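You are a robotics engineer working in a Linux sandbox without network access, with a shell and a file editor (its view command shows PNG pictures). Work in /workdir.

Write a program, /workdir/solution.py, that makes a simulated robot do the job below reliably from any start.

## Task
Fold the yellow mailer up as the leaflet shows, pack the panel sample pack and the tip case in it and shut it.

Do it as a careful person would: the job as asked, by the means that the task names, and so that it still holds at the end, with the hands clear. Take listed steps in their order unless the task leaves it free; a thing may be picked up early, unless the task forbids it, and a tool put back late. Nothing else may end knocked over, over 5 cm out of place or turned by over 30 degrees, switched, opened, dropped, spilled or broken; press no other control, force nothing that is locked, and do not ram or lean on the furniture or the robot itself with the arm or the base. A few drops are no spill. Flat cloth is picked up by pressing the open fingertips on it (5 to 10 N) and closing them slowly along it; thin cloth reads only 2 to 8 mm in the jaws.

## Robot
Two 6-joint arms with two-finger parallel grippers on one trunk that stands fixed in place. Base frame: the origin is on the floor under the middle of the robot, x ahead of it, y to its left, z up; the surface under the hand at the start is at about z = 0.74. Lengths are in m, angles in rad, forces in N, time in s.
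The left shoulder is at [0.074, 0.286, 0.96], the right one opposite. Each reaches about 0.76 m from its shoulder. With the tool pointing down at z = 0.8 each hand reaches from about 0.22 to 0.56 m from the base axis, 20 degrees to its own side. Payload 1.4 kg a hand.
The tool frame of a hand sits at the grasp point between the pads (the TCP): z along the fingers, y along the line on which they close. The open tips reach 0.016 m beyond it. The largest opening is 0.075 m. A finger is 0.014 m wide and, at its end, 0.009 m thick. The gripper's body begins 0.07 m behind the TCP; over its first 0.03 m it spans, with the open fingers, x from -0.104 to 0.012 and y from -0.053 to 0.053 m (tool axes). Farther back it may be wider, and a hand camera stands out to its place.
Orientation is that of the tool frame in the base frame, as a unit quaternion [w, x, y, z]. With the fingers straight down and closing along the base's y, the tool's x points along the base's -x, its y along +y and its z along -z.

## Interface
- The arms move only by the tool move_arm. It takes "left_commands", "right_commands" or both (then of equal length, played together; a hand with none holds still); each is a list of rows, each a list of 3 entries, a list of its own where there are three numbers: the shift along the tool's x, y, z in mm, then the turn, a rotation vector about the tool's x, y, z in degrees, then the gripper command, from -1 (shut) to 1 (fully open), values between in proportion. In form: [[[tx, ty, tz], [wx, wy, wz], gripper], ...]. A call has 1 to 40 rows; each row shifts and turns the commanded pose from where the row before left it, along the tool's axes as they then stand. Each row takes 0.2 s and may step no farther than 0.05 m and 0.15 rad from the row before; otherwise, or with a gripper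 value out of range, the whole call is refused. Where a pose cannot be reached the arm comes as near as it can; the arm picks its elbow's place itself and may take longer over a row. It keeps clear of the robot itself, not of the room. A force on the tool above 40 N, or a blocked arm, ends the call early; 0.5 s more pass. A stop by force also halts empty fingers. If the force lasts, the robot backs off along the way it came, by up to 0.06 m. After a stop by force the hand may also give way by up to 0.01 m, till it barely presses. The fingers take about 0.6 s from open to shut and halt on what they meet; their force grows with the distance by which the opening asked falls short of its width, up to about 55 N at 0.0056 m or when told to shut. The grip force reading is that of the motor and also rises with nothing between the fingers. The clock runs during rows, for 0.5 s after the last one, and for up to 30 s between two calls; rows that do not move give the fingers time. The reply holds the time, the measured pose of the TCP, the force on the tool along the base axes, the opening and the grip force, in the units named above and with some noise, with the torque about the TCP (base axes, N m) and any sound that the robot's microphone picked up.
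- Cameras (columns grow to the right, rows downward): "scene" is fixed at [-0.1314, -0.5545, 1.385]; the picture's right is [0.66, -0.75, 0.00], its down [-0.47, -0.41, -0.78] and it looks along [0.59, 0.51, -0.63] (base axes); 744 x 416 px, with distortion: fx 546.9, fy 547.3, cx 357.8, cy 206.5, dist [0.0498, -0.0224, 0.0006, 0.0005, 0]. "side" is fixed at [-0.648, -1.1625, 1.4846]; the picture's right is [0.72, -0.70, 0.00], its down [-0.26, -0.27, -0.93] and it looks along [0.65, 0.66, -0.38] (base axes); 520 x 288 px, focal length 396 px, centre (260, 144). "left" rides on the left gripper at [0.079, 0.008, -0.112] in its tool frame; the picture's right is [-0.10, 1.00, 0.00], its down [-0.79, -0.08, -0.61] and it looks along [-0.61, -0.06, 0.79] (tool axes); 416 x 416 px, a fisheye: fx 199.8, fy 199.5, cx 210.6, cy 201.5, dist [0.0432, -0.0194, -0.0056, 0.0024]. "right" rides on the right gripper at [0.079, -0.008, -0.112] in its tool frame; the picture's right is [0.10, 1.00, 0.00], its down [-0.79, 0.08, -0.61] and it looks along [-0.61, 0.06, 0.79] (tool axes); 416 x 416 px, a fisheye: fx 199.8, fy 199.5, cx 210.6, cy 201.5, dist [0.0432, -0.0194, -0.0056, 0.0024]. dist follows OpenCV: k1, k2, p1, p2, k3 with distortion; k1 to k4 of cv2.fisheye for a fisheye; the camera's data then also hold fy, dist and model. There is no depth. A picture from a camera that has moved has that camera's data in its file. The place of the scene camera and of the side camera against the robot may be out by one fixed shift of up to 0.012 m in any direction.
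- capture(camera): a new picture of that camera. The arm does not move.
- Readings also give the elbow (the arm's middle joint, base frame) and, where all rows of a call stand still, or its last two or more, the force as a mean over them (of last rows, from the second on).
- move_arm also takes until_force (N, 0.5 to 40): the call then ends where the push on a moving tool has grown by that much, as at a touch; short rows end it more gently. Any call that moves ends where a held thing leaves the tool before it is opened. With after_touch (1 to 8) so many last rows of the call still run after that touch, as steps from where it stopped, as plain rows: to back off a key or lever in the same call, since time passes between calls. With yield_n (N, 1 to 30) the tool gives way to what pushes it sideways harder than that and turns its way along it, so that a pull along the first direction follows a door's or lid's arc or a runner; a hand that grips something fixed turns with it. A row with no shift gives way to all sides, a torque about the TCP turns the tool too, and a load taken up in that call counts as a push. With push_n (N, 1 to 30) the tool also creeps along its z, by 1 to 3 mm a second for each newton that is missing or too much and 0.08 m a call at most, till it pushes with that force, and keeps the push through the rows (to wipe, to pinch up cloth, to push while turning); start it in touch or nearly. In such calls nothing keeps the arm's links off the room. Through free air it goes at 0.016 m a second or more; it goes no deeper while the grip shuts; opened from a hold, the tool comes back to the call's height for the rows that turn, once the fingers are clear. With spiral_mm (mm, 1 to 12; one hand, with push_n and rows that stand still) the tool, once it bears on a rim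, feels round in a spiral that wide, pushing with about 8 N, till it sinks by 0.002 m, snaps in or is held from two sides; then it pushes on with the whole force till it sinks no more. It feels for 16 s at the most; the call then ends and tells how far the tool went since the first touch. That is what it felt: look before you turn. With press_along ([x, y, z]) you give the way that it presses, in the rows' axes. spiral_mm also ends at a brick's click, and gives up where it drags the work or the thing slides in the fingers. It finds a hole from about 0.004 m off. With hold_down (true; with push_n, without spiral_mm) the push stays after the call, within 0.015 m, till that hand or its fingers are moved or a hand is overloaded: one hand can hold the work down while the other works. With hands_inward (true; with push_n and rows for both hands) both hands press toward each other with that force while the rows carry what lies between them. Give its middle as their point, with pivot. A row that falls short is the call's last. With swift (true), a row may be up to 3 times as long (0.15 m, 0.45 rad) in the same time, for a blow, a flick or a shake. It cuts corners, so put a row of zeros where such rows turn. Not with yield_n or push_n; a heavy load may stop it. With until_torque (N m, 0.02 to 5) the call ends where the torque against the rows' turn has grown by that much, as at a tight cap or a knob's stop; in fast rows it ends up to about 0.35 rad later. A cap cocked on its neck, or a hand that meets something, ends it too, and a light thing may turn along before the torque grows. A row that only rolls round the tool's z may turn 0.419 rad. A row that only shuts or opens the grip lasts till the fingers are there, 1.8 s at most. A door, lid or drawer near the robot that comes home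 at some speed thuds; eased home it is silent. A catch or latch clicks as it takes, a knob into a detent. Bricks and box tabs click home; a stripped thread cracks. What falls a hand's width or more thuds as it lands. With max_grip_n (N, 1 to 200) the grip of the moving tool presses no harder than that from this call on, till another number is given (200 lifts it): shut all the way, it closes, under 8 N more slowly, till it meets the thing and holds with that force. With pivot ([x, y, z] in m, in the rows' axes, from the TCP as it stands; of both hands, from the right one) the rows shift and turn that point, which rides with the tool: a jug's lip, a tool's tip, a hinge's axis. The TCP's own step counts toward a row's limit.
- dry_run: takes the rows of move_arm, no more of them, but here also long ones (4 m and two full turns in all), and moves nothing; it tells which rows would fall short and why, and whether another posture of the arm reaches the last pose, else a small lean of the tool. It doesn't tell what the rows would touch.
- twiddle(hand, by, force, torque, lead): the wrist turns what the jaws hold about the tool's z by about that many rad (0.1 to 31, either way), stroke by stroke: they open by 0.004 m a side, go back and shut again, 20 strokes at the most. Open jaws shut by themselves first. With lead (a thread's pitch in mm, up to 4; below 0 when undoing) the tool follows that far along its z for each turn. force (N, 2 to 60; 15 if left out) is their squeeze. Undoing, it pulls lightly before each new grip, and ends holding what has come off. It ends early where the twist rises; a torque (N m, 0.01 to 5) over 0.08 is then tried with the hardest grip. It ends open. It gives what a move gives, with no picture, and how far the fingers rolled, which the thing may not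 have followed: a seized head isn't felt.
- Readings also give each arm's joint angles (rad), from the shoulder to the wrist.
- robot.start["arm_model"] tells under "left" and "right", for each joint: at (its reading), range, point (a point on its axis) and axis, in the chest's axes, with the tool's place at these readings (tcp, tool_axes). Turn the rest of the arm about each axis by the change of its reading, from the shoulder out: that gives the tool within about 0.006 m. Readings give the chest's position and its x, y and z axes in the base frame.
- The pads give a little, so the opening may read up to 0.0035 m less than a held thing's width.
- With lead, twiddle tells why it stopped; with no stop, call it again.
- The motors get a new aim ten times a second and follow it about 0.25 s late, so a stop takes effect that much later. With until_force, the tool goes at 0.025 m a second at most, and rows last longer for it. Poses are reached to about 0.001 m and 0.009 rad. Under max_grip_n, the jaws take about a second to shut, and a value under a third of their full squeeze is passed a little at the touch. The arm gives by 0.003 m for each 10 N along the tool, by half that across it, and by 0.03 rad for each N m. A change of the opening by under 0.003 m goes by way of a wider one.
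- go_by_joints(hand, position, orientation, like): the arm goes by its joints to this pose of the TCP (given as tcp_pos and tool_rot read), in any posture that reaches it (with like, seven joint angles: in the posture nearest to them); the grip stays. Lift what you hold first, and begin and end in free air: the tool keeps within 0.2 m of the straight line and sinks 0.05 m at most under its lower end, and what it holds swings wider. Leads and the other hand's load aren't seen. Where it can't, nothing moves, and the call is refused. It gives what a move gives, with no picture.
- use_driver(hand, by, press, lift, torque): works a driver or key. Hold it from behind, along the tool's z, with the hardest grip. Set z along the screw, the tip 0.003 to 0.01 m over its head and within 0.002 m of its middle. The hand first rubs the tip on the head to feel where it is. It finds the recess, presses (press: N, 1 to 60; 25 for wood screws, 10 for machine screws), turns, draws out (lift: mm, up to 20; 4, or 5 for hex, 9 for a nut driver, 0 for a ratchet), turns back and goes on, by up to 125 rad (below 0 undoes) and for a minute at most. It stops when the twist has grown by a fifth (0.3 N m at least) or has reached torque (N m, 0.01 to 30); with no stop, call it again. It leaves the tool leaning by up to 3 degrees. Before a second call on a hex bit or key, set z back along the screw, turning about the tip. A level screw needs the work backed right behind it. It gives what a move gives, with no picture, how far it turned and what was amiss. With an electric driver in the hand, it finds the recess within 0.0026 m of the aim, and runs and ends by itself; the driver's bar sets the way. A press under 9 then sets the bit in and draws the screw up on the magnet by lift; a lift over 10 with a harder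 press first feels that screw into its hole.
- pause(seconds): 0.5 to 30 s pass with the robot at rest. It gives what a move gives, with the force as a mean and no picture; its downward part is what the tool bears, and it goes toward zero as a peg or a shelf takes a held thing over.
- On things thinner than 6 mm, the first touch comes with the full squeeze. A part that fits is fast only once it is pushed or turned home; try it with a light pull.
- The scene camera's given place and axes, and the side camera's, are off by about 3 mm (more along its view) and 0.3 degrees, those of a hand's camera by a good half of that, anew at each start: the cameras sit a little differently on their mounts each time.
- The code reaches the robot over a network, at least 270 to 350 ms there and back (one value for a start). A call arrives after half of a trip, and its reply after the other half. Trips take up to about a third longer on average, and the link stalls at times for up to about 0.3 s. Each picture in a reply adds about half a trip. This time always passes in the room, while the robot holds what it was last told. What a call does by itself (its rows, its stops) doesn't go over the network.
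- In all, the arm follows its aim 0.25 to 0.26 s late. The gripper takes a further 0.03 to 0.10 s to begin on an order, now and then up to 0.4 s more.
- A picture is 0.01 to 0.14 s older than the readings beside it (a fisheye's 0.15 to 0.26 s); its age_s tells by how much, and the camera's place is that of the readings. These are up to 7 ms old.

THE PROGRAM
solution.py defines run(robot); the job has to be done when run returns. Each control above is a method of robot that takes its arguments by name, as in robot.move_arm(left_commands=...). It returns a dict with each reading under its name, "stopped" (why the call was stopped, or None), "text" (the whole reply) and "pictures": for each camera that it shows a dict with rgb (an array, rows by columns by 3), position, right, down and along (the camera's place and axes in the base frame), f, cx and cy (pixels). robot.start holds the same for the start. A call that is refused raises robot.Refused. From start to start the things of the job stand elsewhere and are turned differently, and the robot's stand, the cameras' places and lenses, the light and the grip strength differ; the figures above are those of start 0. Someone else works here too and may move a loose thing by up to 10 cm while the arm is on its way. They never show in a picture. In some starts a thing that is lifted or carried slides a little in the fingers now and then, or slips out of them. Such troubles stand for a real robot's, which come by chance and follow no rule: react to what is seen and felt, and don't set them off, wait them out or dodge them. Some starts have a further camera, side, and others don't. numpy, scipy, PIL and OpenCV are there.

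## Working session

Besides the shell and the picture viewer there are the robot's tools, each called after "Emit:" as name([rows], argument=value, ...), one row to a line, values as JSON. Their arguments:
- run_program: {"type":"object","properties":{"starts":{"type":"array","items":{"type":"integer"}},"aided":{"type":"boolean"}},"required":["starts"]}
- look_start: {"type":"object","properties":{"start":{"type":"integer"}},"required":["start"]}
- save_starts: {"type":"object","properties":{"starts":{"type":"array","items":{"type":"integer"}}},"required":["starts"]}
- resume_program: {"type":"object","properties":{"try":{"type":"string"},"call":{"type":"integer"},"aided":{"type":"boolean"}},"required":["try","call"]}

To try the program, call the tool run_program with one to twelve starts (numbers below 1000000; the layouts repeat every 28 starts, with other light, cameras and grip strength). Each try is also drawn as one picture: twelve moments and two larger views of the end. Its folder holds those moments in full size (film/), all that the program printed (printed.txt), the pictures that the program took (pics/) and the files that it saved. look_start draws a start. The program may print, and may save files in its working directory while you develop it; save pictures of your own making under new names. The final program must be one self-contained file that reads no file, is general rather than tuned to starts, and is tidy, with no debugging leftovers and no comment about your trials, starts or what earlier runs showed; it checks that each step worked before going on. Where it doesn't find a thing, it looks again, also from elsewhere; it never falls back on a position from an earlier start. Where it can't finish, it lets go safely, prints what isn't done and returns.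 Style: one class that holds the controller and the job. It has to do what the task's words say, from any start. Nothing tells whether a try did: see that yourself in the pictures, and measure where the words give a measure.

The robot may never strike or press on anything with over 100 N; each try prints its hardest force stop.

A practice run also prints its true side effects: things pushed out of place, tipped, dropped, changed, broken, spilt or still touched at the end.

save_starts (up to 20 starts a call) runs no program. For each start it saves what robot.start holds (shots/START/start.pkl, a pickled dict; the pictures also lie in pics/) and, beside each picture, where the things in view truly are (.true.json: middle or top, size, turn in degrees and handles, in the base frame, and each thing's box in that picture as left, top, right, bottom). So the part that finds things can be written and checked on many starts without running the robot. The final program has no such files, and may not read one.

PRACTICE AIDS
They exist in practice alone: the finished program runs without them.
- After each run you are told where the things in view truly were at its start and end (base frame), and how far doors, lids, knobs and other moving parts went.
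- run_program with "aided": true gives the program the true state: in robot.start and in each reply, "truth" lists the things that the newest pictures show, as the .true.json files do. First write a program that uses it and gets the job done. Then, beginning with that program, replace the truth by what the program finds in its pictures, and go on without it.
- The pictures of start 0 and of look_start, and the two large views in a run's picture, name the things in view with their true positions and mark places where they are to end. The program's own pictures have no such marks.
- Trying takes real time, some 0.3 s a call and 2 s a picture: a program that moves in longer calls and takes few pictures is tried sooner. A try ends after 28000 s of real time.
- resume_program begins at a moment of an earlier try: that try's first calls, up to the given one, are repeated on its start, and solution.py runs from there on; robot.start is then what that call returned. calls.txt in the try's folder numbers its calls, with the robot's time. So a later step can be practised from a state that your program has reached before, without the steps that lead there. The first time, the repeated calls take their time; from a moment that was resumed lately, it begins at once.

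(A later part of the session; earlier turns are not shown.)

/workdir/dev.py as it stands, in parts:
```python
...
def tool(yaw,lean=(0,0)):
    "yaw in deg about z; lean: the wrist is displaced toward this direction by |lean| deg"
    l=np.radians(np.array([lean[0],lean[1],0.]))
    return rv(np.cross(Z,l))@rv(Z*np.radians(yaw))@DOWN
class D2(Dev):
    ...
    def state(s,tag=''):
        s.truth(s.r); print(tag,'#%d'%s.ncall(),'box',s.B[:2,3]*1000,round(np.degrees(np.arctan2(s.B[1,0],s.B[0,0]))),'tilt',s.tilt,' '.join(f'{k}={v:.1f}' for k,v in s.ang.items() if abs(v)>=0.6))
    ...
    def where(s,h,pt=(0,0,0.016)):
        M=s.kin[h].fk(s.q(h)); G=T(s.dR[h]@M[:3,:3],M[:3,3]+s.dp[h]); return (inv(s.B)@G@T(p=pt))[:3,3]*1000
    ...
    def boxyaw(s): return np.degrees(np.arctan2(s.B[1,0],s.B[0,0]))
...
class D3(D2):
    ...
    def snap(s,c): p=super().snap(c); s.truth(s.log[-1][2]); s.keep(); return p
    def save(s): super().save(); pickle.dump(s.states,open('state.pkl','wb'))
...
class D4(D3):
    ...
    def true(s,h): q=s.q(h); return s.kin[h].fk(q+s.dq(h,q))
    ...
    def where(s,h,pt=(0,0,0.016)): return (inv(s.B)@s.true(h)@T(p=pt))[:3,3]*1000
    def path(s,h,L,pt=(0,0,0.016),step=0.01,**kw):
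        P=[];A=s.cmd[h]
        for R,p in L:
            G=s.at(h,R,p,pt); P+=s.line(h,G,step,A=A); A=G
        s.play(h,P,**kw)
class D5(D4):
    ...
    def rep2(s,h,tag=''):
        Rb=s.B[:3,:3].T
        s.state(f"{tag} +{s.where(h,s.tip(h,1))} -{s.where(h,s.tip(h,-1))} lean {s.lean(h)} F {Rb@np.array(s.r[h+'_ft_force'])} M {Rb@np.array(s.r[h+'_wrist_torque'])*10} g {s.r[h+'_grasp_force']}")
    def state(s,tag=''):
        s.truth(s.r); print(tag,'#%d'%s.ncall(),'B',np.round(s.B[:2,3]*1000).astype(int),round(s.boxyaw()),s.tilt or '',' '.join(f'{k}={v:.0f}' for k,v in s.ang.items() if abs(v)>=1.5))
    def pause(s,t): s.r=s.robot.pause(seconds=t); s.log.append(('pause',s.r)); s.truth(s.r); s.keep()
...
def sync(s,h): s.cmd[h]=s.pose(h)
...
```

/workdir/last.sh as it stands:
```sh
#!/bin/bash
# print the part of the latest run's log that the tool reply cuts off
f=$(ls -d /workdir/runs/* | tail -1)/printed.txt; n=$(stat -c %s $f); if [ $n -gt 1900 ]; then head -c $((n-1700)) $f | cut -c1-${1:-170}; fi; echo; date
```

Emit:
resume_program(try="024_start6", call=29, aided=true)

```text
start 6: the program ran to its end; ended at 179 s after 26 calls; force stops 0; side effects: sb box is still touched; picture: runs/025_start6/film.png
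truly, at the start (base frame, m): yellow mailer middle [0.323, -0.022, 0.741], turned -117.0 degrees; panel sample pack middle [0.323, 0.189, 0.749], turned 59.0 degrees; yellow mailer inside top [0.327, -0.024, 0.743], turned -117.0 degrees; tip case middle [0.482, 0.252, 0.748], turned -38.0 degrees; yellow mailer right front ear middle [0.2, -0.081, 0.741], turned to -0.0 degrees (shut 90.0, open 0.0); yellow mailer front wall middle [0.249, 0.016, 0.741], turned to 0.0 degrees (shut 90.0, open 0.0); yellow mailer right outer wall middle [0.269, -0.127, 0.741], turned to -0.0 degrees (shut 90.0, open 0.0); yellow mailer right wall top middle [0.254, -0.156, 0.741], turned to 0.0 degrees (shut 90.0, open 0.0); yellow mailer left front ear middle [0.3, 0.112, 0.741], turned to -0.0 degrees (shut 90.0, open 0.0); yellow mailer right back ear middle [0.346, -0.156, 0.741], turned to 0.0 degrees (shut 90.0, open 0.0); yellow mailer back wall middle [0.397, -0.061, 0.741], turned to -0.0 degrees (shut 90.0, open 0.0); yellow mailer right inner wall middle [0.239, -0.185, 0.741], turned to 0.0 degrees (shut 90.0, open 0.0); yellow mailer left wall top middle [0.392, 0.112, 0.741], turned to 0.0 degrees (shut 90.0, open 0.0); yellow mailer left inner wall middle [0.407, 0.141, 0.741], turned to 0.0 degrees (shut 90.0, open 0.0); yellow mailer left outer wall middle [0.377, 0.083, 0.741], turned to -0.0 degrees (shut 90.0, open 0.0); yellow mailer left back ear middle [0.446, 0.037, 0.741], turned to 0.0 degrees (shut 90.0, open 0.0)
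truly, at the end (base frame, m): yellow mailer middle [0.32, -0.023, 0.741], turned -117.0 degrees; panel sample pack middle [0.323, 0.189, 0.749], turned 59.0 degrees; yellow mailer inside top [0.324, -0.025, 0.743], turned -117.0 degrees; tip case middle [0.482, 0.252, 0.748], turned -38.0 degrees; yellow mailer right inner wall middle [0.237, -0.186, 0.742], turned to -0.5 degrees (shut 90.0, open 0.0); yellow mailer left outer wall middle [0.374, 0.082, 0.742], turned to 0.1 degrees (shut 90.0, open 0.0); yellow mailer right wall top middle [0.252, -0.158, 0.742], turned to -0.6 degrees (shut 90.0, open 0.0); yellow mailer left wall top middle [0.389, 0.111, 0.742], turned to -0.0 degrees (shut 90.0, open 0.0); yellow mailer right outer wall middle [0.267, -0.128, 0.742], turned to 0.8 degrees (shut 90.0, open 0.0); yellow mailer left back ear middle [0.443, 0.036, 0.742], turned to 0.1 degrees (shut 90.0, open 0.0); yellow mailer left front ear middle [0.297, 0.111, 0.742], turned to 0.0 degrees (shut 90.0, open 0.0); yellow mailer left inner wall middle [0.404, 0.14, 0.742], turned to -0.0 degrees (shut 90.0, open 0.0); yellow mailer back wall middle [0.395, -0.061, 0.741], turned to 0.0 degrees (shut 90.0, open 0.0); yellow mailer front wall middle [0.246, 0.015, 0.742], turned to 0.0 degrees (shut 90.0, open 0.0); brake disc middle [0.245, -0.315, 0.744], turned -90.0 degrees; yellow mailer right back ear middle [0.344, -0.157, 0.742], turned to -0.0 degrees (shut 90.0, open 0.0)
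truly, parts that move: yellow mailer right front ear turns from 90 (shut) to 0 (open) degrees: -0 at the start, -0 to -0 on the way, -0 at the end; yellow mailer front wall turns from 90 (shut) to 0 (open) degrees: 0 at the start, 0 to 0 on the way, 0 at the end; yellow mailer right outer wall turns from 90 (shut) to 0 (open) degrees: -0 at the start, -0 to -0 on the way, -0 at the end; yellow mailer right wall top turns from 90 (shut) to 0 (open) degrees: 0 at the start, 0 to 0 on the way, 0 at the end; yellow mailer left front ear turns from 90 (shut) to 0 (open) degrees: -0 at the start, -0 to -0 on the way, 0 at the end; yellow mailer right back ear turns from 90 (shut) to 0 (open) degrees: 0 at the start, 0 to 0 on the way, 0 at the end; yellow mailer back wall turns from 90 (shut) to 0 (open) degrees: -0 at the start, -0 to -0 on the way, 0 at the end; yellow mailer right inner wall turns from 90 (shut) to 0 (open) degrees: 0 at the start, 0 to 0 on the way, 0 at the end
start #29 B [322 -22] -117  
held 30 #31 B [322 -23] -117  
released #33 B [322 -23] -117  
later #34 B [321 -23] -117  
push 95 +[156.2   5.1  49. ] -[156.2   5.1  49. ] lean [15.2  0.2] F [ 1.9 -0.9  0.1] M [-0.4  0.2  0.5] g 44.3 #39 B [321 -23] -117  
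released #41 B [321 -23] -117  
push 120 +[137.8   3.3  46.7] -[137.8   3.3  46.7] lean [15.1  0.1] F [ 3.5 -1.   0.6] M [-0.8 -0.1  0.8] g 44.8 #43 B [321 -23] -117  
released #45 B [321 -23] -117  
push 145 +[121.8   3.4  34.6] -[121.8   3.4  34.6] lean [14.9  0.2] F [ 2.9 -1.3  1.2] M [-0.6 -0.1  0.1] g 44.4 #47 B [321 -23] -117  
released #49 B [321 -23] -117  
push 175 +[109.5   3.3  15.5] -[109.5   3.3  15.5] lean [15.1  0.5] F [2.5 0.3 1.6] M [-0.4  0.3  0.1] g 44.5 #51 B [321 -23] -117  
released #53 B [321 -23] -117  
later #54 B [320 -23] -117
```

```bash
cd /workdir
cat > solution.py <<'E'
import sys; sys.path.insert(0,'/workdir')
from dev import *
def run(robot):
  d=D5(robot); h='right'
  def pr(tag): d.state(f"{tag} {d.where(h)} F {d.B[:3,:3].T@np.array(d.r[h+'_ft_force'])} M {d.B[:3,:3].T@np.array(d.r[h+'_wrist_torque'])*10}")
  try:
    R=tool(90); c=(0,0,0.016); B0=d.B.copy()
    for tag,x,y,z in (('air',170,110,20),('table',170,110,-4),('card',40,0,-3)):
      d.path(h,[(R,(x,y,60))],c,step=0.04,grip=-1); d.snap(h); d.sync(h)
      d.path(h,[(R,(x,y,10))],c); d.path(h,[(R,(x,y,z))],c,step=.003); pr(tag)
      for sg in (1,1,1,-1,-1,-1,-1):
        d.go(h,T(p=B0[:3,0]*sg*.015)@d.cmd[h],step=.004); pr('')
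      d.go(h,T(p=(0,0,.04))@d.cmd[h])
  finally: d.save()
E
```

```text
(no output)
```

Emit:
run_program(starts=[6], aided=true)

```text
start 6: the program ran to its end; ended at 58 s after 36 calls; force stops 0; side effects: none; picture: runs/026_start6/film.png
truly, at the start (base frame, m): yellow mailer middle [0.323, -0.022, 0.741], turned -117.0 degrees; panel sample pack middle [0.323, 0.189, 0.749], turned 59.0 degrees; yellow mailer inside top [0.327, -0.024, 0.743], turned -117.0 degrees; tip case middle [0.482, 0.252, 0.748], turned -38.0 degrees; yellow mailer right front ear middle [0.2, -0.081, 0.741], turned to -0.0 degrees (shut 90.0, open 0.0); yellow mailer front wall middle [0.249, 0.016, 0.741], turned to 0.0 degrees (shut 90.0, open 0.0); yellow mailer right outer wall middle [0.269, -0.127, 0.741], turned to -0.0 degrees (shut 90.0, open 0.0); yellow mailer right wall top middle [0.254, -0.156, 0.741], turned to 0.0 degrees (shut 90.0, open 0.0); yellow mailer left front ear middle [0.3, 0.112, 0.741], turned to -0.0 degrees (shut 90.0, open 0.0); yellow mailer right back ear middle [0.346, -0.156, 0.741], turned to 0.0 degrees (shut 90.0, open 0.0); yellow mailer back wall middle [0.397, -0.061, 0.741], turned to -0.0 degrees (shut 90.0, open 0.0); yellow mailer right inner wall middle [0.239, -0.185, 0.741], turned to 0.0 degrees (shut 90.0, open 0.0); yellow mailer left wall top middle [0.392, 0.112, 0.741], turned to 0.0 degrees (shut 90.0, open 0.0); yellow mailer left inner wall middle [0.407, 0.141, 0.741], turned to 0.0 degrees (shut 90.0, open 0.0); yellow mailer left outer wall middle [0.377, 0.083, 0.741], turned to -0.0 degrees (shut 90.0, open 0.0); yellow mailer left back ear middle [0.446, 0.037, 0.741], turned to 0.0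 degrees (shut 90.0, open 0.0)
truly, at the end (base frame, m): yellow mailer middle [0.323, -0.023, 0.742], turned -117.0 degrees; panel sample pack middle [0.323, 0.189, 0.749], turned 59.0 degrees; yellow mailer inside top [0.326, -0.025, 0.743], turned -117.0 degrees; tip case middle [0.482, 0.252, 0.748], turned -38.0 degrees; yellow mailer back wall middle [0.397, -0.062, 0.742], turned to 0.0 degrees (shut 90.0, open 0.0); yellow mailer front wall middle [0.249, 0.015, 0.742], turned to 0.1 degrees (shut 90.0, open 0.0); yellow mailer right outer wall middle [0.269, -0.128, 0.742], turned to 0.2 degrees (shut 90.0, open 0.0); yellow mailer right back ear middle [0.346, -0.157, 0.742], turned to 0.0 degrees (shut 90.0, open 0.0); yellow mailer right front ear middle [0.2, -0.082, 0.742], turned to 0.0 degrees (shut 90.0, open 0.0); yellow mailer right wall top middle [0.254, -0.157, 0.742], turned to -0.0 degrees (shut 90.0, open 0.0); yellow mailer left outer wall middle [0.377, 0.082, 0.742], turned to 0.0 degrees (shut 90.0, open 0.0); yellow mailer right inner wall middle [0.239, -0.186, 0.742], turned to -0.0 degrees (shut 90.0, open 0.0); yellow mailer left back ear middle [0.445, 0.036, 0.742], turned to 0.0 degrees (shut 90.0, open 0.0); yellow mailer left front ear middle [0.299, 0.111, 0.742], turned to 0.0 degrees (shut 90.0, open 0.0); yellow mailer lid middle [0.47, -0.099, 0.742], turned to -0.0 degrees (shut 90.0, open 0.0); yellow mailer left wall top middle [0.392, 0.111, 0.742], turned to -0.0 degrees (shut 90.0, open 0.0)
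truly, parts that move: yellow mailer right front ear turns from 90 (shut) to 0 (open) degrees: -0 at the start, -0 to -0 on the way, 0 at the end; yellow mailer front wall turns from 90 (shut) to 0 (open) degrees: 0 at the start, 0 to 0 on the way, 0 at the end; yellow mailer right outer wall turns from 90 (shut) to 0 (open) degrees: -0 at the start, -0 to -0 on the way, 0 at the end; yellow mailer right wall top turns from 90 (shut) to 0 (open) degrees: 0 at the start, 0 to 0 on the way, -0 at the end; yellow mailer left front ear turns from 90 (shut) to 0 (open) degrees: -0 at the start, -0 to -0 on the way, -0 at the end; yellow mailer right back ear turns from 90 (shut) to 0 (open) degrees: 0 at the start, 0 to 0 on the way, 0 at the end; yellow mailer back wall turns from 90 (shut) to 0 (open) degrees: -0 at the start, -0 to -0 on the way, 0 at the end; yellow mailer right inner wall turns from 90 (shut) to 0 (open) degrees: 0 at the start, 0 to 0 on the way, 0 at the end
air [170.4 108.6  17.1] F [-0.6 -0.5 -2. ] M [-0.2  0.4 -0.3] #4 B [323 -22] -117  
 [185.1 107.5  18.6] F [-2.6  1.8 -0.6] M [-0.3 -0.1 -0.3] #5 B [323 -22] -117  
 [199.1 108.9  18. ] F [-1.4  3.  -1.7] M [-0.2  0.2  0. ] #6 B [323 -22] -117  
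 [214.3 108.3  17.4] F [-2.3  1.3 -1.4] M [-0.4  0.  -0.5] #7 B [323 -22] -117  
 [199.8 110.1  18.9] F [ 1.9 -2.5  0.2] M [-0.4  0.4  0.6] #8 B [323 -22] -117  
 [184.2 109.3  18.3] F [ 3.2 -2.7  0.9] M [0.1 0.5 0.4] #9 B [323 -22] -117  
 [170.1 109.3  19.6] F [ 2.5 -1.9  0.2] M [-0.   0.7  0.3] #10 B [323 -22] -117  
 [155.3 108.9  19.4] F [ 1.4 -0.5  2.6] M [-0.3  0.2  0.6] #11 B [323 -22] -117  
table [170.5 110.8  -1.1] F [-0.2 -1.3  1.1] M [-0.1  0.  -0.6] #16 B [323 -22] -117  
 [175.3 111.2  -1.6] F [-4.8  0.7  1.9] M [ 0.2 -0.2 -0.3] #17 B [323 -22] -117  
 [188.4 113.7  -1.5] F [-4.9  1.3  1.9] M [-0.2  0.2 -0.5] #18 B [323 -22] -117  
 [203.8 114.9  -1.4] F [-4.2  1.9  0.9] M [-0.3  0.1 -0.6] #19 B [323 -22] -117  
 [200.6 112.2  -1.5] F [ 2.6 -2.2  1.7] M [0.2 0.  0.5] #20 B [323 -22] -117  
 [187.8 113.3  -2. ] F [ 0.8  1.7 -0.8] M [-0.1  0.3  0.5] #21 B [323 -22] -117  
 [171.6 113.5  -1.2] F [ 1.8 -1.3  1.3] M [ 0.3 -0.3  0.2] #22 B [323 -22] -117  
 [159.4 112.1  -2.5] F [ 4.3 -0.7  3.6] M [-0.1  0.9  0.4] #23 B [323 -22] -117  
card [39.  -2.   0.7] F [ 3.8  0.6 17.7] M [ 0.8  0.1 -0.1] #28 B [323 -22] -117  
 [40.4 -1.4  1. ] F [-2.4  2.1 16.9] M [ 0.9 -0.4  0.7] #29 B [323 -22] -117  
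 [42.5 -0.5  0.9] F [-4.5  0.6 13.5] M [ 0.9 -0.1  1.1] #30 B [323 -22] -117  
 [45.8 -0.6  0.6] F [-7.2  0.3  9.5] M [ 0.2 -0.1 -0.2] #31 B [323 -24] -117  
 [42.8 -2.2  1.3] F [-1.7  0.4 12.5] M [0.2 0.7 0.1] #32 B [323 -24] -117  
 [40.7 -1.7  1.4] F [ 1.8  2.2 16.9] M [-0.   0.4 -0.4] #33 B [323 -24] -117  
 [40.3 -2.5  0.4] F [ 3.4  3.3 17.7] M [ 0.8  0.5 -0.5] #34 B [323 -24] -117  
 [38.6 -3.4  0.9] F [ 5.4  5.7 21.3] M [ 0.4  0.8 -1.7] #35 B [323 -24] -117
```

```bash
cd /workdir; ./last.sh 200
```

```text
air [170.4 108.6  17.1] F [-0.6 -0.5 -2. ] M [-0.2  0.4 -0.3] #4 B [323 -22] -117  
 [185.1 107.5  18.6] F [-2.6  1.8 -0.6] M [-0.3 -0.1 -0.3] #5 B [323 -22] -117  
 [199.1 108.9  18. ] F [-1.4  3.  -1.7] M [-0.2  0.2  0. ] #6 B [323 -22] -1

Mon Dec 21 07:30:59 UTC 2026
```

```bash
cd /workdir; cat > solution.py <<'E'
import sys; sys.path.insert(0,'/workdir')
from dev import *
def run(robot):
  d=D5(robot,'011',7); h='right'; y0=-d.boxyaw()
  try:
    R=tool(90,(4,0)); pt=(0,-0.0375,0.016); Y=4
    def arc(a,r): a=np.radians(a); return (151+r*np.cos(a),Y,z0+r*np.sin(a))
    d.path(h,[(R,(215,Y,50))],pt,step=0.04,grip=1); d.snap(h)
    rr=34
    for k in range(4):
      d.path(h,[(R,(217,Y,30))],pt,step=0.03,grip=1); d.sync(h)
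      d.path(h,[(R,(215,Y,4))],pt); z=d.where(h,pt)[2]; z0=4-z-1.2; d.path(h,[(R,(215,Y,z0))],pt)
      ll=4+(62-rr)*.27; big=d.ang['Riw']+d.ang['Rtop']>3
      d.path(h,[(tool(90,(4+(213-x)*.27,0)),(x,Y,z0)) for x in np.linspace(211,151+rr,4)]+[(tool(90,(ll,0)),np.add(arc(a,58),(-(58-rr),0,0))) for a in np.arange(8,81 if big else 41,8)],pt); d.rep2(h,f'arc')
      x,_,z=d.where(h,pt); d.sync(h); d.path(h,[(R,(x+15,Y,z)),(R,(225,Y,z))],pt); d.snap(h); d.state('released')
      if d.ang['Riw']+d.ang['Rtop']>25: break
    d.path(h,[(R,(225,Y,100))],pt); pt=(0,0,0.016); R=tool(90,(15,0))
    d.path(h,[(R,(225,Y,100))],pt,grip=-1); 
    def arc(a,r): a=np.radians(a); return (154+r*np.cos(a),Y,3+r*np.sin(a))
    d.path(h,[(R,arc(10,70)),(R,arc(10,45))],pt)
    for amax,t in ((100,0),(100,30),(125,0),(150,0),(180,0),(180,30)):
      d.path(h,[(R,arc(a,45)) for a in np.arange(25,amax-9,10)]+[(R,arc(amax-10,45))],pt); d.snap(h); d.rep2(h,f'push {amax}')
      if t: d.pause(t)
      d.path(h,[(R,arc(a,45)) for a in np.arange(amax-20,19,-10)],pt); d.snap(h); d.state(f'released {t}')
    d.pause(30); d.state('later')
    d.snap('scene')
  finally: d.save()
E
```

```text
(no output)
```

Emit:
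resume_program(try="011_start6", call=7, aided=true)

```text
start 6: the program ran to its end; ended at 201 s after 57 calls; force stops 0; side effects: sb box is still touched; picture: runs/027_start6/film.png
truly, at the start (base frame, m): yellow mailer middle [0.323, -0.022, 0.741], turned -117.0 degrees; panel sample pack middle [0.323, 0.189, 0.749], turned 59.0 degrees; yellow mailer inside top [0.327, -0.024, 0.743], turned -117.0 degrees; tip case middle [0.482, 0.252, 0.748], turned -38.0 degrees; yellow mailer right front ear middle [0.2, -0.081, 0.741], turned to -0.0 degrees (shut 90.0, open 0.0); yellow mailer front wall middle [0.249, 0.016, 0.741], turned to 0.0 degrees (shut 90.0, open 0.0); yellow mailer right outer wall middle [0.269, -0.127, 0.741], turned to -0.0 degrees (shut 90.0, open 0.0); yellow mailer right wall top middle [0.254, -0.156, 0.741], turned to 0.0 degrees (shut 90.0, open 0.0); yellow mailer left front ear middle [0.3, 0.112, 0.741], turned to -0.0 degrees (shut 90.0, open 0.0); yellow mailer right back ear middle [0.346, -0.156, 0.741], turned to 0.0 degrees (shut 90.0, open 0.0); yellow mailer back wall middle [0.397, -0.061, 0.741], turned to -0.0 degrees (shut 90.0, open 0.0); yellow mailer right inner wall middle [0.239, -0.185, 0.741], turned to 0.0 degrees (shut 90.0, open 0.0); yellow mailer left wall top middle [0.392, 0.112, 0.741], turned to 0.0 degrees (shut 90.0, open 0.0); yellow mailer left inner wall middle [0.407, 0.141, 0.741], turned to 0.0 degrees (shut 90.0, open 0.0); yellow mailer left outer wall middle [0.377, 0.083, 0.741], turned to -0.0 degrees (shut 90.0, open 0.0); yellow mailer left back ear middle [0.446, 0.037, 0.741], turned to 0.0 degrees (shut 90.0, open 0.0)
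truly, at the end (base frame, m): yellow mailer middle [0.321, -0.023, 0.741], turned -117.0 degrees; panel sample pack middle [0.323, 0.189, 0.749], turned 59.0 degrees; yellow mailer inside top [0.324, -0.025, 0.743], turned -117.0 degrees; tip case middle [0.482, 0.252, 0.748], turned -38.0 degrees; yellow mailer right inner wall middle [0.253, -0.154, 0.773], turned to 92.7 degrees (shut 90.0, open 0.0); yellow mailer left outer wall middle [0.374, 0.082, 0.742], turned to 0.1 degrees (shut 90.0, open 0.0); yellow mailer right wall top middle [0.252, -0.157, 0.744], turned to 7.6 degrees (shut 90.0, open 0.0); yellow mailer left wall top middle [0.389, 0.111, 0.742], turned to -0.0 degrees (shut 90.0, open 0.0); yellow mailer right outer wall middle [0.267, -0.128, 0.743], turned to 2.2 degrees (shut 90.0, open 0.0); yellow mailer left back ear middle [0.443, 0.036, 0.742], turned to 0.1 degrees (shut 90.0, open 0.0); yellow mailer left front ear middle [0.297, 0.111, 0.742], turned to 0.0 degrees (shut 90.0, open 0.0); yellow mailer left inner wall middle [0.404, 0.14, 0.742], turned to -0.0 degrees (shut 90.0, open 0.0); yellow mailer back wall middle [0.395, -0.061, 0.741], turned to 0.0 degrees (shut 90.0, open 0.0); yellow mailer front wall middle [0.247, 0.015, 0.742], turned to 0.0 degrees (shut 90.0, open 0.0); yellow mailer right back ear middle [0.344, -0.157, 0.742], turned to -0.0 degrees (shut 90.0, open 0.0); brake disc middle [0.245, -0.315, 0.744], turned -90.0 degrees
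truly, parts that move: yellow mailer right front ear turns from 90 (shut) to 0 (open) degrees: -0 at the start, -0 to -0 on the way, -0 at the end; yellow mailer front wall turns from 90 (shut) to 0 (open) degrees: 0 at the start, 0 to 0 on the way, 0 at the end; yellow mailer right outer wall turns from 90 (shut) to 0 (open) degrees: -0 at the start, -0 to -0 on the way, -0 at the end; yellow mailer right wall top turns from 90 (shut) to 0 (open) degrees: 0 at the start, 0 to 0 on the way, 0 at the end; yellow mailer left front ear turns from 90 (shut) to 0 (open) degrees: -0 at the start, -0 to -0 on the way, 0 at the end; yellow mailer right back ear turns from 90 (shut) to 0 (open) degrees: 0 at the start, 0 to 0 on the way, 0 at the end; yellow mailer back wall turns from 90 (shut) to 0 (open) degrees: -0 at the start, -0 to -0 on the way, 0 at the end; yellow mailer right inner wall turns from 90 (shut) to 0 (open) degrees: 0 at the start, 0 to 35.9 on the way, 35.7 at the end
arc +[98.1  3.  49. ] -[171.9   2.8  34.6] lean [11.1 -0.4] F [ 0.4  0.9 -2. ] M [ 0.9 -0.1  0.4] g 0.1 #13 B [323 -22] -117  
released #15 B [323 -22] -117  
arc +[105.6   3.1  46.8] -[179.8   3.7  34.6] lean [ 9.3 -0.2] F [-0.6  0.8 -2. ] M [ 0.  -1.1  0.4] g 0.2 #19 B [323 -22] -117  
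released #21 B [323 -22] -117  
arc +[123.1  -0.4  40.8] -[197.9   1.1  33.8] lean [5.3 0.2] F [ 7.2  1.2 -0.7] M [ 0.5 -1.6  0.3] g 0.1 #25 B [323 -22] -117  Rtop=17 Riw=17
released #27 B [323 -22] -117  Rtop=2 Riw=3
arc +[71.2  2.6 67.4] -[145.3   2.6  54.7] lean [9.7 0.3] F [ 3.7 -0.9  0.9] M [ 0.5 -1.1  0.1] g 0.0 #31 B [322 -22] -117  Row=9 Rtop=17 Riw=74
released #33 B [322 -22] -117  Rtop=5 Riw=36
push 100 +[150.8   5.4  46.7] -[150.8   5.4  46.7] lean [15.7 -0.4] F [4.4 0.1 1.1] M [-0.1  0.   0.1] g 44.4 #38 B [322 -22] -117  Row=15 Rtop=16 Riw=74
released 0 #40 B [322 -22] -117  Riw=54
push 100 +[149.9   4.8  45.8] -[149.9   4.8  45.8] lean [15.7 -0.3] F [ 4.7 -0.5  1. ] M [-0.   0.1  0.3] g 43.6 #42 B [322 -22] -117  Row=14 Rtop=15 Riw=78
released 30 #45 B [322 -22] -117  Riw=54
push 125 +[133.6   5.1  41.7] -[133.6   5.1  41.7] lean [15.2 -0. ] F [ 6.1 -0.   0. ] M [0.4 0.2 0.6] g 44.0 #47 B [322 -22] -117  Row=18 Rtop=16 Riw=105
released 0 #49 B [322 -22] -117  Rtop=2 Riw=58
push 150 +[115.4   4.1  32. ] -[115.4   4.1  32. ] lean [15.6 -0. ] F [ 3.9 -1.3  1.1] M [ 0.1 -0.8  0.3] g 44.5 #51 B [321 -22] -117  Row=11 Rtop=13 Riw=133
released 0 #53 B [321 -22] -117  Row=2 Rtop=6 Riw=70
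push 180 +[106.3   3.7  11.1] -[106.3   3.7  11.1] lean [15.4  0.5] F [3.1 0.1 3.9] M [-0.1 -0.5 -0.2] g 44.2 #55 B [321 -22] -117  Rtop=18 Riw=154
released 0 #57 B [321 -23] -117  Row=3 Rtop=6 Riw=84
push 180 +[105.2   2.6  11.5] -[105.2   2.6  11.5] lean [15.7  0.3] F [3.7 0.5 3.8] M [-0.4 -0.5  0.1] g 44.3 #59 B [321 -23] -117  Rtop=18 Riw=154
released 30 #62 B [321 -23] -117  Row=2 Rtop=8 Riw=93
later #63 B [321 -23] -117  Row=2 Rtop=8 Riw=93
```

```bash
cd /workdir
python - <<'E'
import json,glob,numpy as np
for s in range(28):
    if s==7: continue
    D={}
    for f in glob.glob(f'shots/{s}/pics/*.true.json'):
        for t in json.load(open(f))['things']: D[t['name']]=t
    m=D['yellow mailer']; o=lambda n:(f"({D[n]['centre'][0]:.2f},{D[n]['centre'][1]:.2f},{D[n]['yaw']:.0f})" if n in D else '-')
    print(s,o('yellow mailer'),'pack',o('panel sample pack'),'tip',o('tip case'),len(glob.glob(f'shots/{s}/pics/*.png')),[ (k,o(k)) for k in D if 'leaf' in k or 'sheet' in k])
E
cat geo.py | head -40; ls v pics
```

```text
0 (0.33,-0.10,138) pack (0.49,0.06,30) tip (0.60,-0.13,121) 4 []
1 (0.29,-0.12,-132) pack (0.62,-0.01,-141) tip (0.51,-0.03,100) 4 []
2 (0.26,-0.27,-97) pack (0.33,-0.03,83) tip (0.45,-0.11,148) 4 []
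3 (0.36,-0.34,-141) pack (0.45,-0.02,42) tip (0.63,-0.06,105) 4 []
4 (0.41,-0.00,-107) pack (0.35,0.22,174) tip (0.49,0.28,-126) 4 []
5 (0.46,-0.11,-165) pack (0.52,0.07,154) tip (0.58,0.11,145) 4 []
6 (0.32,-0.02,-117) pack (0.32,0.19,59) tip (0.48,0.25,-38) 4 []
8 (0.34,-0.15,-176) pack (0.57,-0.20,76) tip (0.47,0.03,135) 4 []
9 (0.32,-0.14,-108) pack (0.49,0.11,-43) tip (0.66,-0.07,39) 4 []
10 (0.26,-0.20,-154) pack (0.42,0.04,19) tip (0.57,-0.11,89) 4 []
11 (0.38,-0.08,-175) pack (0.51,0.08,-157) tip (0.68,-0.05,-174) 4 []
12 (0.34,-0.20,159) pack (0.39,0.01,-131) tip (0.54,0.00,105) 4 []
13 (0.31,-0.20,-170) pack (0.58,-0.09,-70) tip (0.61,0.03,167) 4 []
14 (0.31,-0.20,-138) pack (0.53,-0.03,-98) tip (0.66,-0.07,156) 4 []
15 (0.28,-0.24,175) pack (0.38,0.06,-88) tip (0.58,-0.12,-136) 4 [('leaflet', '(0.45,-0.47,-133)')]
16 (0.31,-0.13,-136) pack (0.49,0.07,-80) tip (0.52,-0.04,-121) 4 []
17 (0.31,-0.29,-126) pack (0.49,0.06,113) tip (0.65,-0.11,110) 4 []
18 (0.31,-0.19,-93) pack (0.45,0.13,-23) tip (0.56,-0.01,-94) 4 []
19 (0.42,-0.01,-122) pack (0.51,0.27,-19) tip (0.56,0.35,23) 4 []
20 (0.24,-0.28,-163) pack (0.47,-0.05,54) tip (0.55,-0.12,-175) 4 []
21 (0.24,-0.22,114) pack (0.48,-0.07,-57) tip (0.33,-0.00,-165) 4 [('leaflet', '(0.54,-0.47,-140)')]
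22 (0.32,-0.17,-135) pack (0.54,-0.10,53) tip (0.35,0.06,-68) 4 []
23 (0.30,-0.22,12) pack (0.58,-0.09,38) tip (0.49,0.03,39) 4 []
24 (0.40,-0.16,-148) pack (0.55,0.12,170) tip (0.74,-0.10,7) 4 []
25 (0.39,-0.10,-131) pack (0.62,0.09,174) tip (0.67,0.01,-128) 4 []
26 (0.25,-0.22,-111) pack (0.47,-0.03,-151) tip (0.55,-0.10,-139) 4 []
27 (0.24,-0.14,-167) pack (0.52,-0.02,-46) tip (0.60,-0.10,159) 4 []
import pickle,json,glob,os
import numpy as np
from collections import defaultdict
D=defaultdict(list)
for s in sorted(int(x) for x in os.listdir('shots')):
    th={}
    for c in ['scene','left','right','side']:
        f=f'shots/{s}/pics/000_{c}.true.json'
        if os.path.exists(f):
            for x in json.load(open(f))['things']: th[x['name']]=x
    m=th['yellow mailer']; a=np.radians(m['yaw']); c=np.array(m['centre'])
    R=np.array([[np.cos(a),-np.sin(a),0],[np.sin(a),np.cos(a),0],[0,0,1]])
    out=[]
    for k,v in th.items():
        if k.startswith('yellow mailer '):
            for f in ['centre','pivot','top']:
                if f in v: D[k,f].append(R.T@(np.array(v[f])-c)*1000)
            if 'handles' in v: D[k,'h'].append(R.T@(np.array(v['handles'][0])-c)*1000)
            if 'axis' in v: D[k,'axis'].append(R.T@np.array(v['axis']))
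            if 'now' in v and abs(v['now'])>0.5: out.append((k[14:],v['now']))
    print(s,m['tilt'],m['foot_top_z'],out,[k for k in th if not k.startswith('yellow')])
for k in sorted(D): print(k,np.round(np.median(D[k],0),1),np.round(np.std(D[k],0),1),len(D[k]))
pics:

v:
a.png
left.png
m0.png
m1.png
right.png
```

View /workdir/v/m0.png

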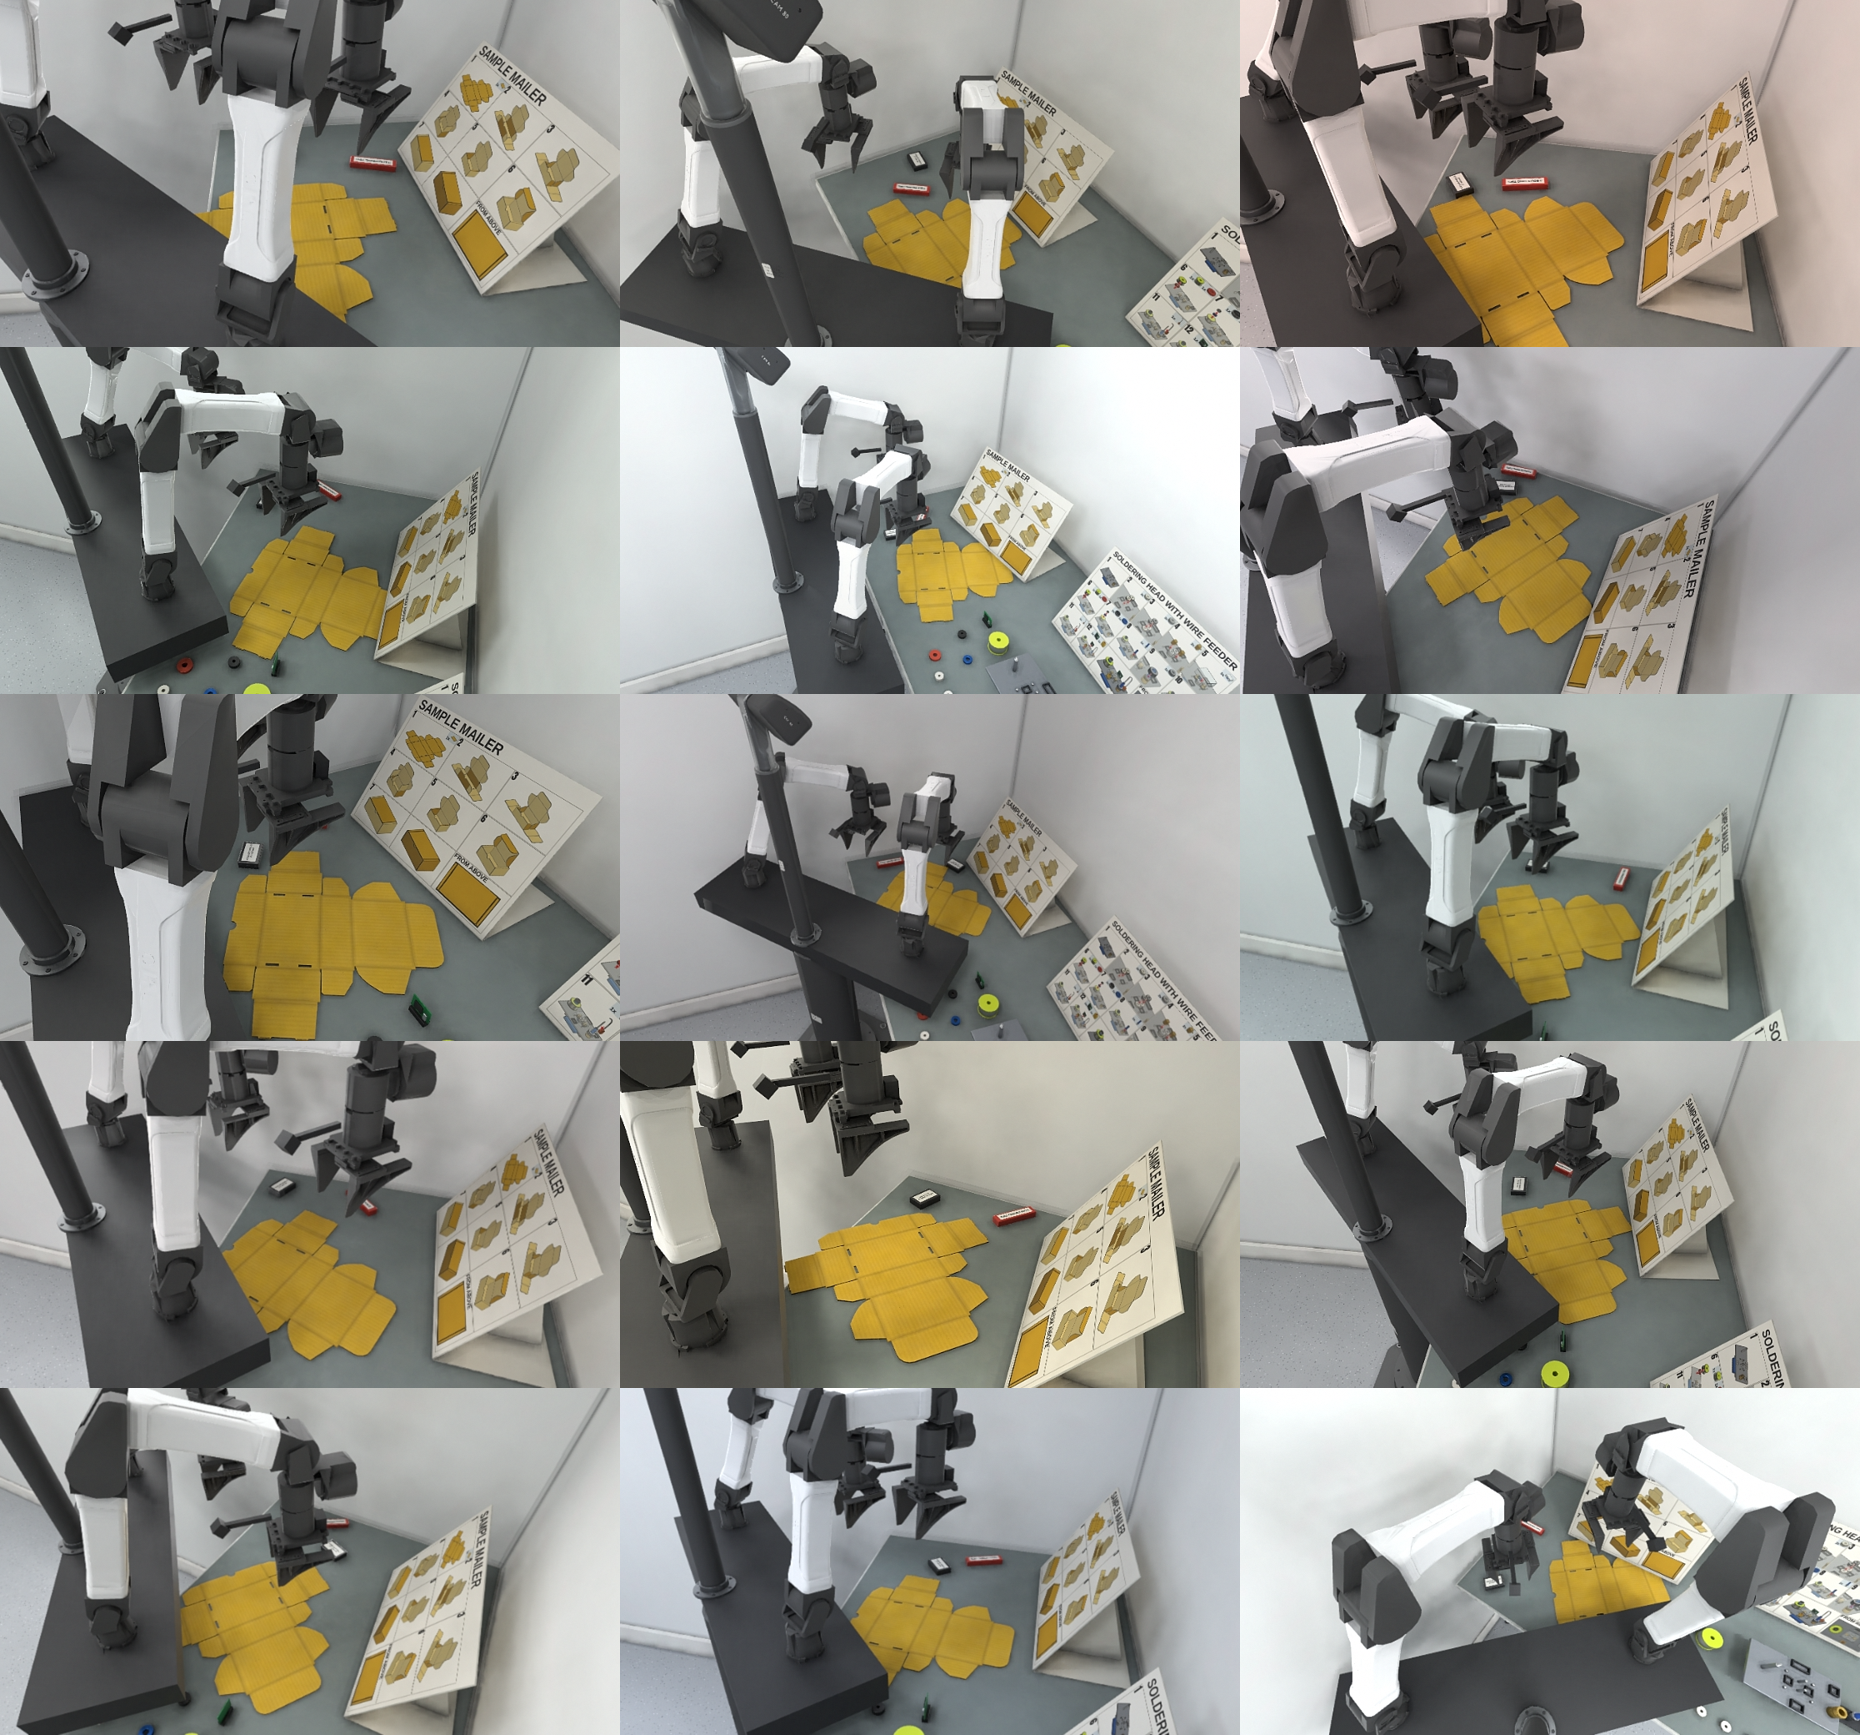

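View /workdir/v/m1.png

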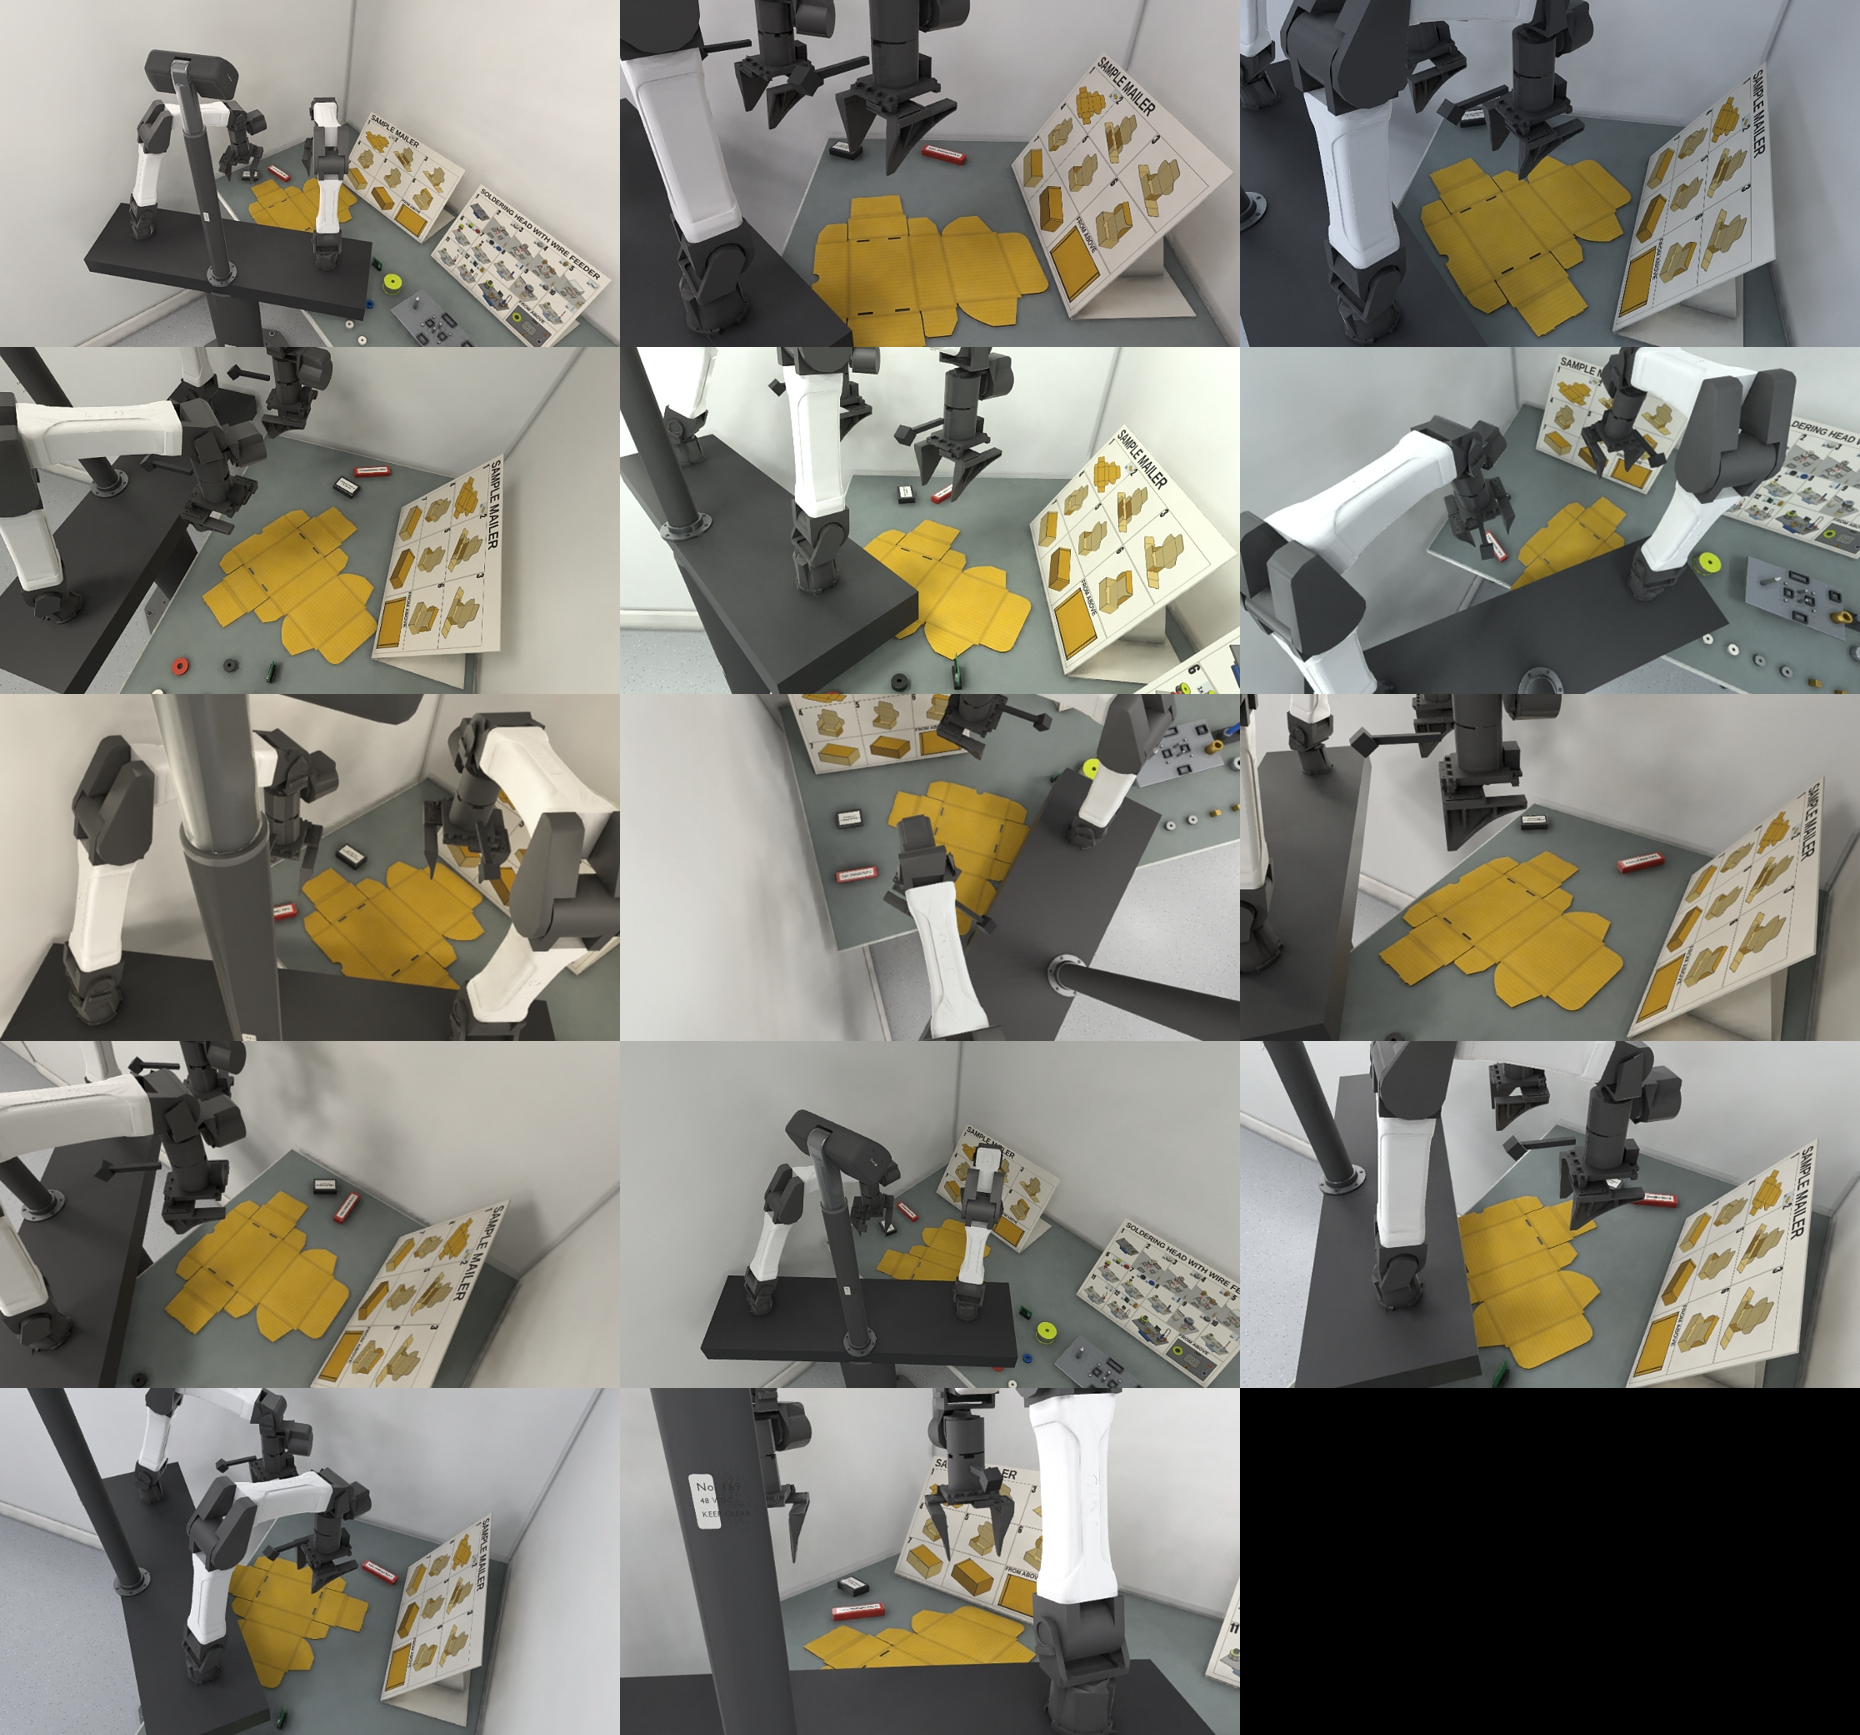

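```bash
cd /workdir
python - <<'E'
import json,glob,numpy as np,collections
C=collections.Counter()
for s in range(28):
    if s==7: continue
    D={}
    for f in glob.glob(f'shots/{s}/pics/*.true.json'):
        for t in json.load(open(f))['things']: D[t['name']]=t
    o=[(k,D[k].get('centre',[0,0])[:2],D[k].get('yaw')) for k in D if not k.startswith(('yellow','panel s','tip c'))]
    print(s,len(o),o[:3])
    C.update(k for k,_,_ in o)
print(C)
E
```

```text
0 0 []
1 0 []
2 0 []
3 0 []
4 0 []
5 0 []
6 0 []
8 0 []
9 0 []
10 0 []
11 0 []
12 0 []
13 0 []
14 0 []
15 1 [('leaflet', [0.448, -0.468], -133.0)]
16 0 []
17 0 []
18 0 []
19 1 [('brake nut', [0.395, -0.28], -90.0)]
20 0 []
21 1 [('leaflet', [0.542, -0.466], -140.0)]
22 0 []
23 0 []
24 2 [('brake nut', [0.223, -0.407], -135.0), ('driver card', [0.297, -0.46], -130.0)]
25 0 []
26 0 []
27 0 []
Counter({'leaflet': 2, 'brake nut': 2, 'driver card': 1})
```

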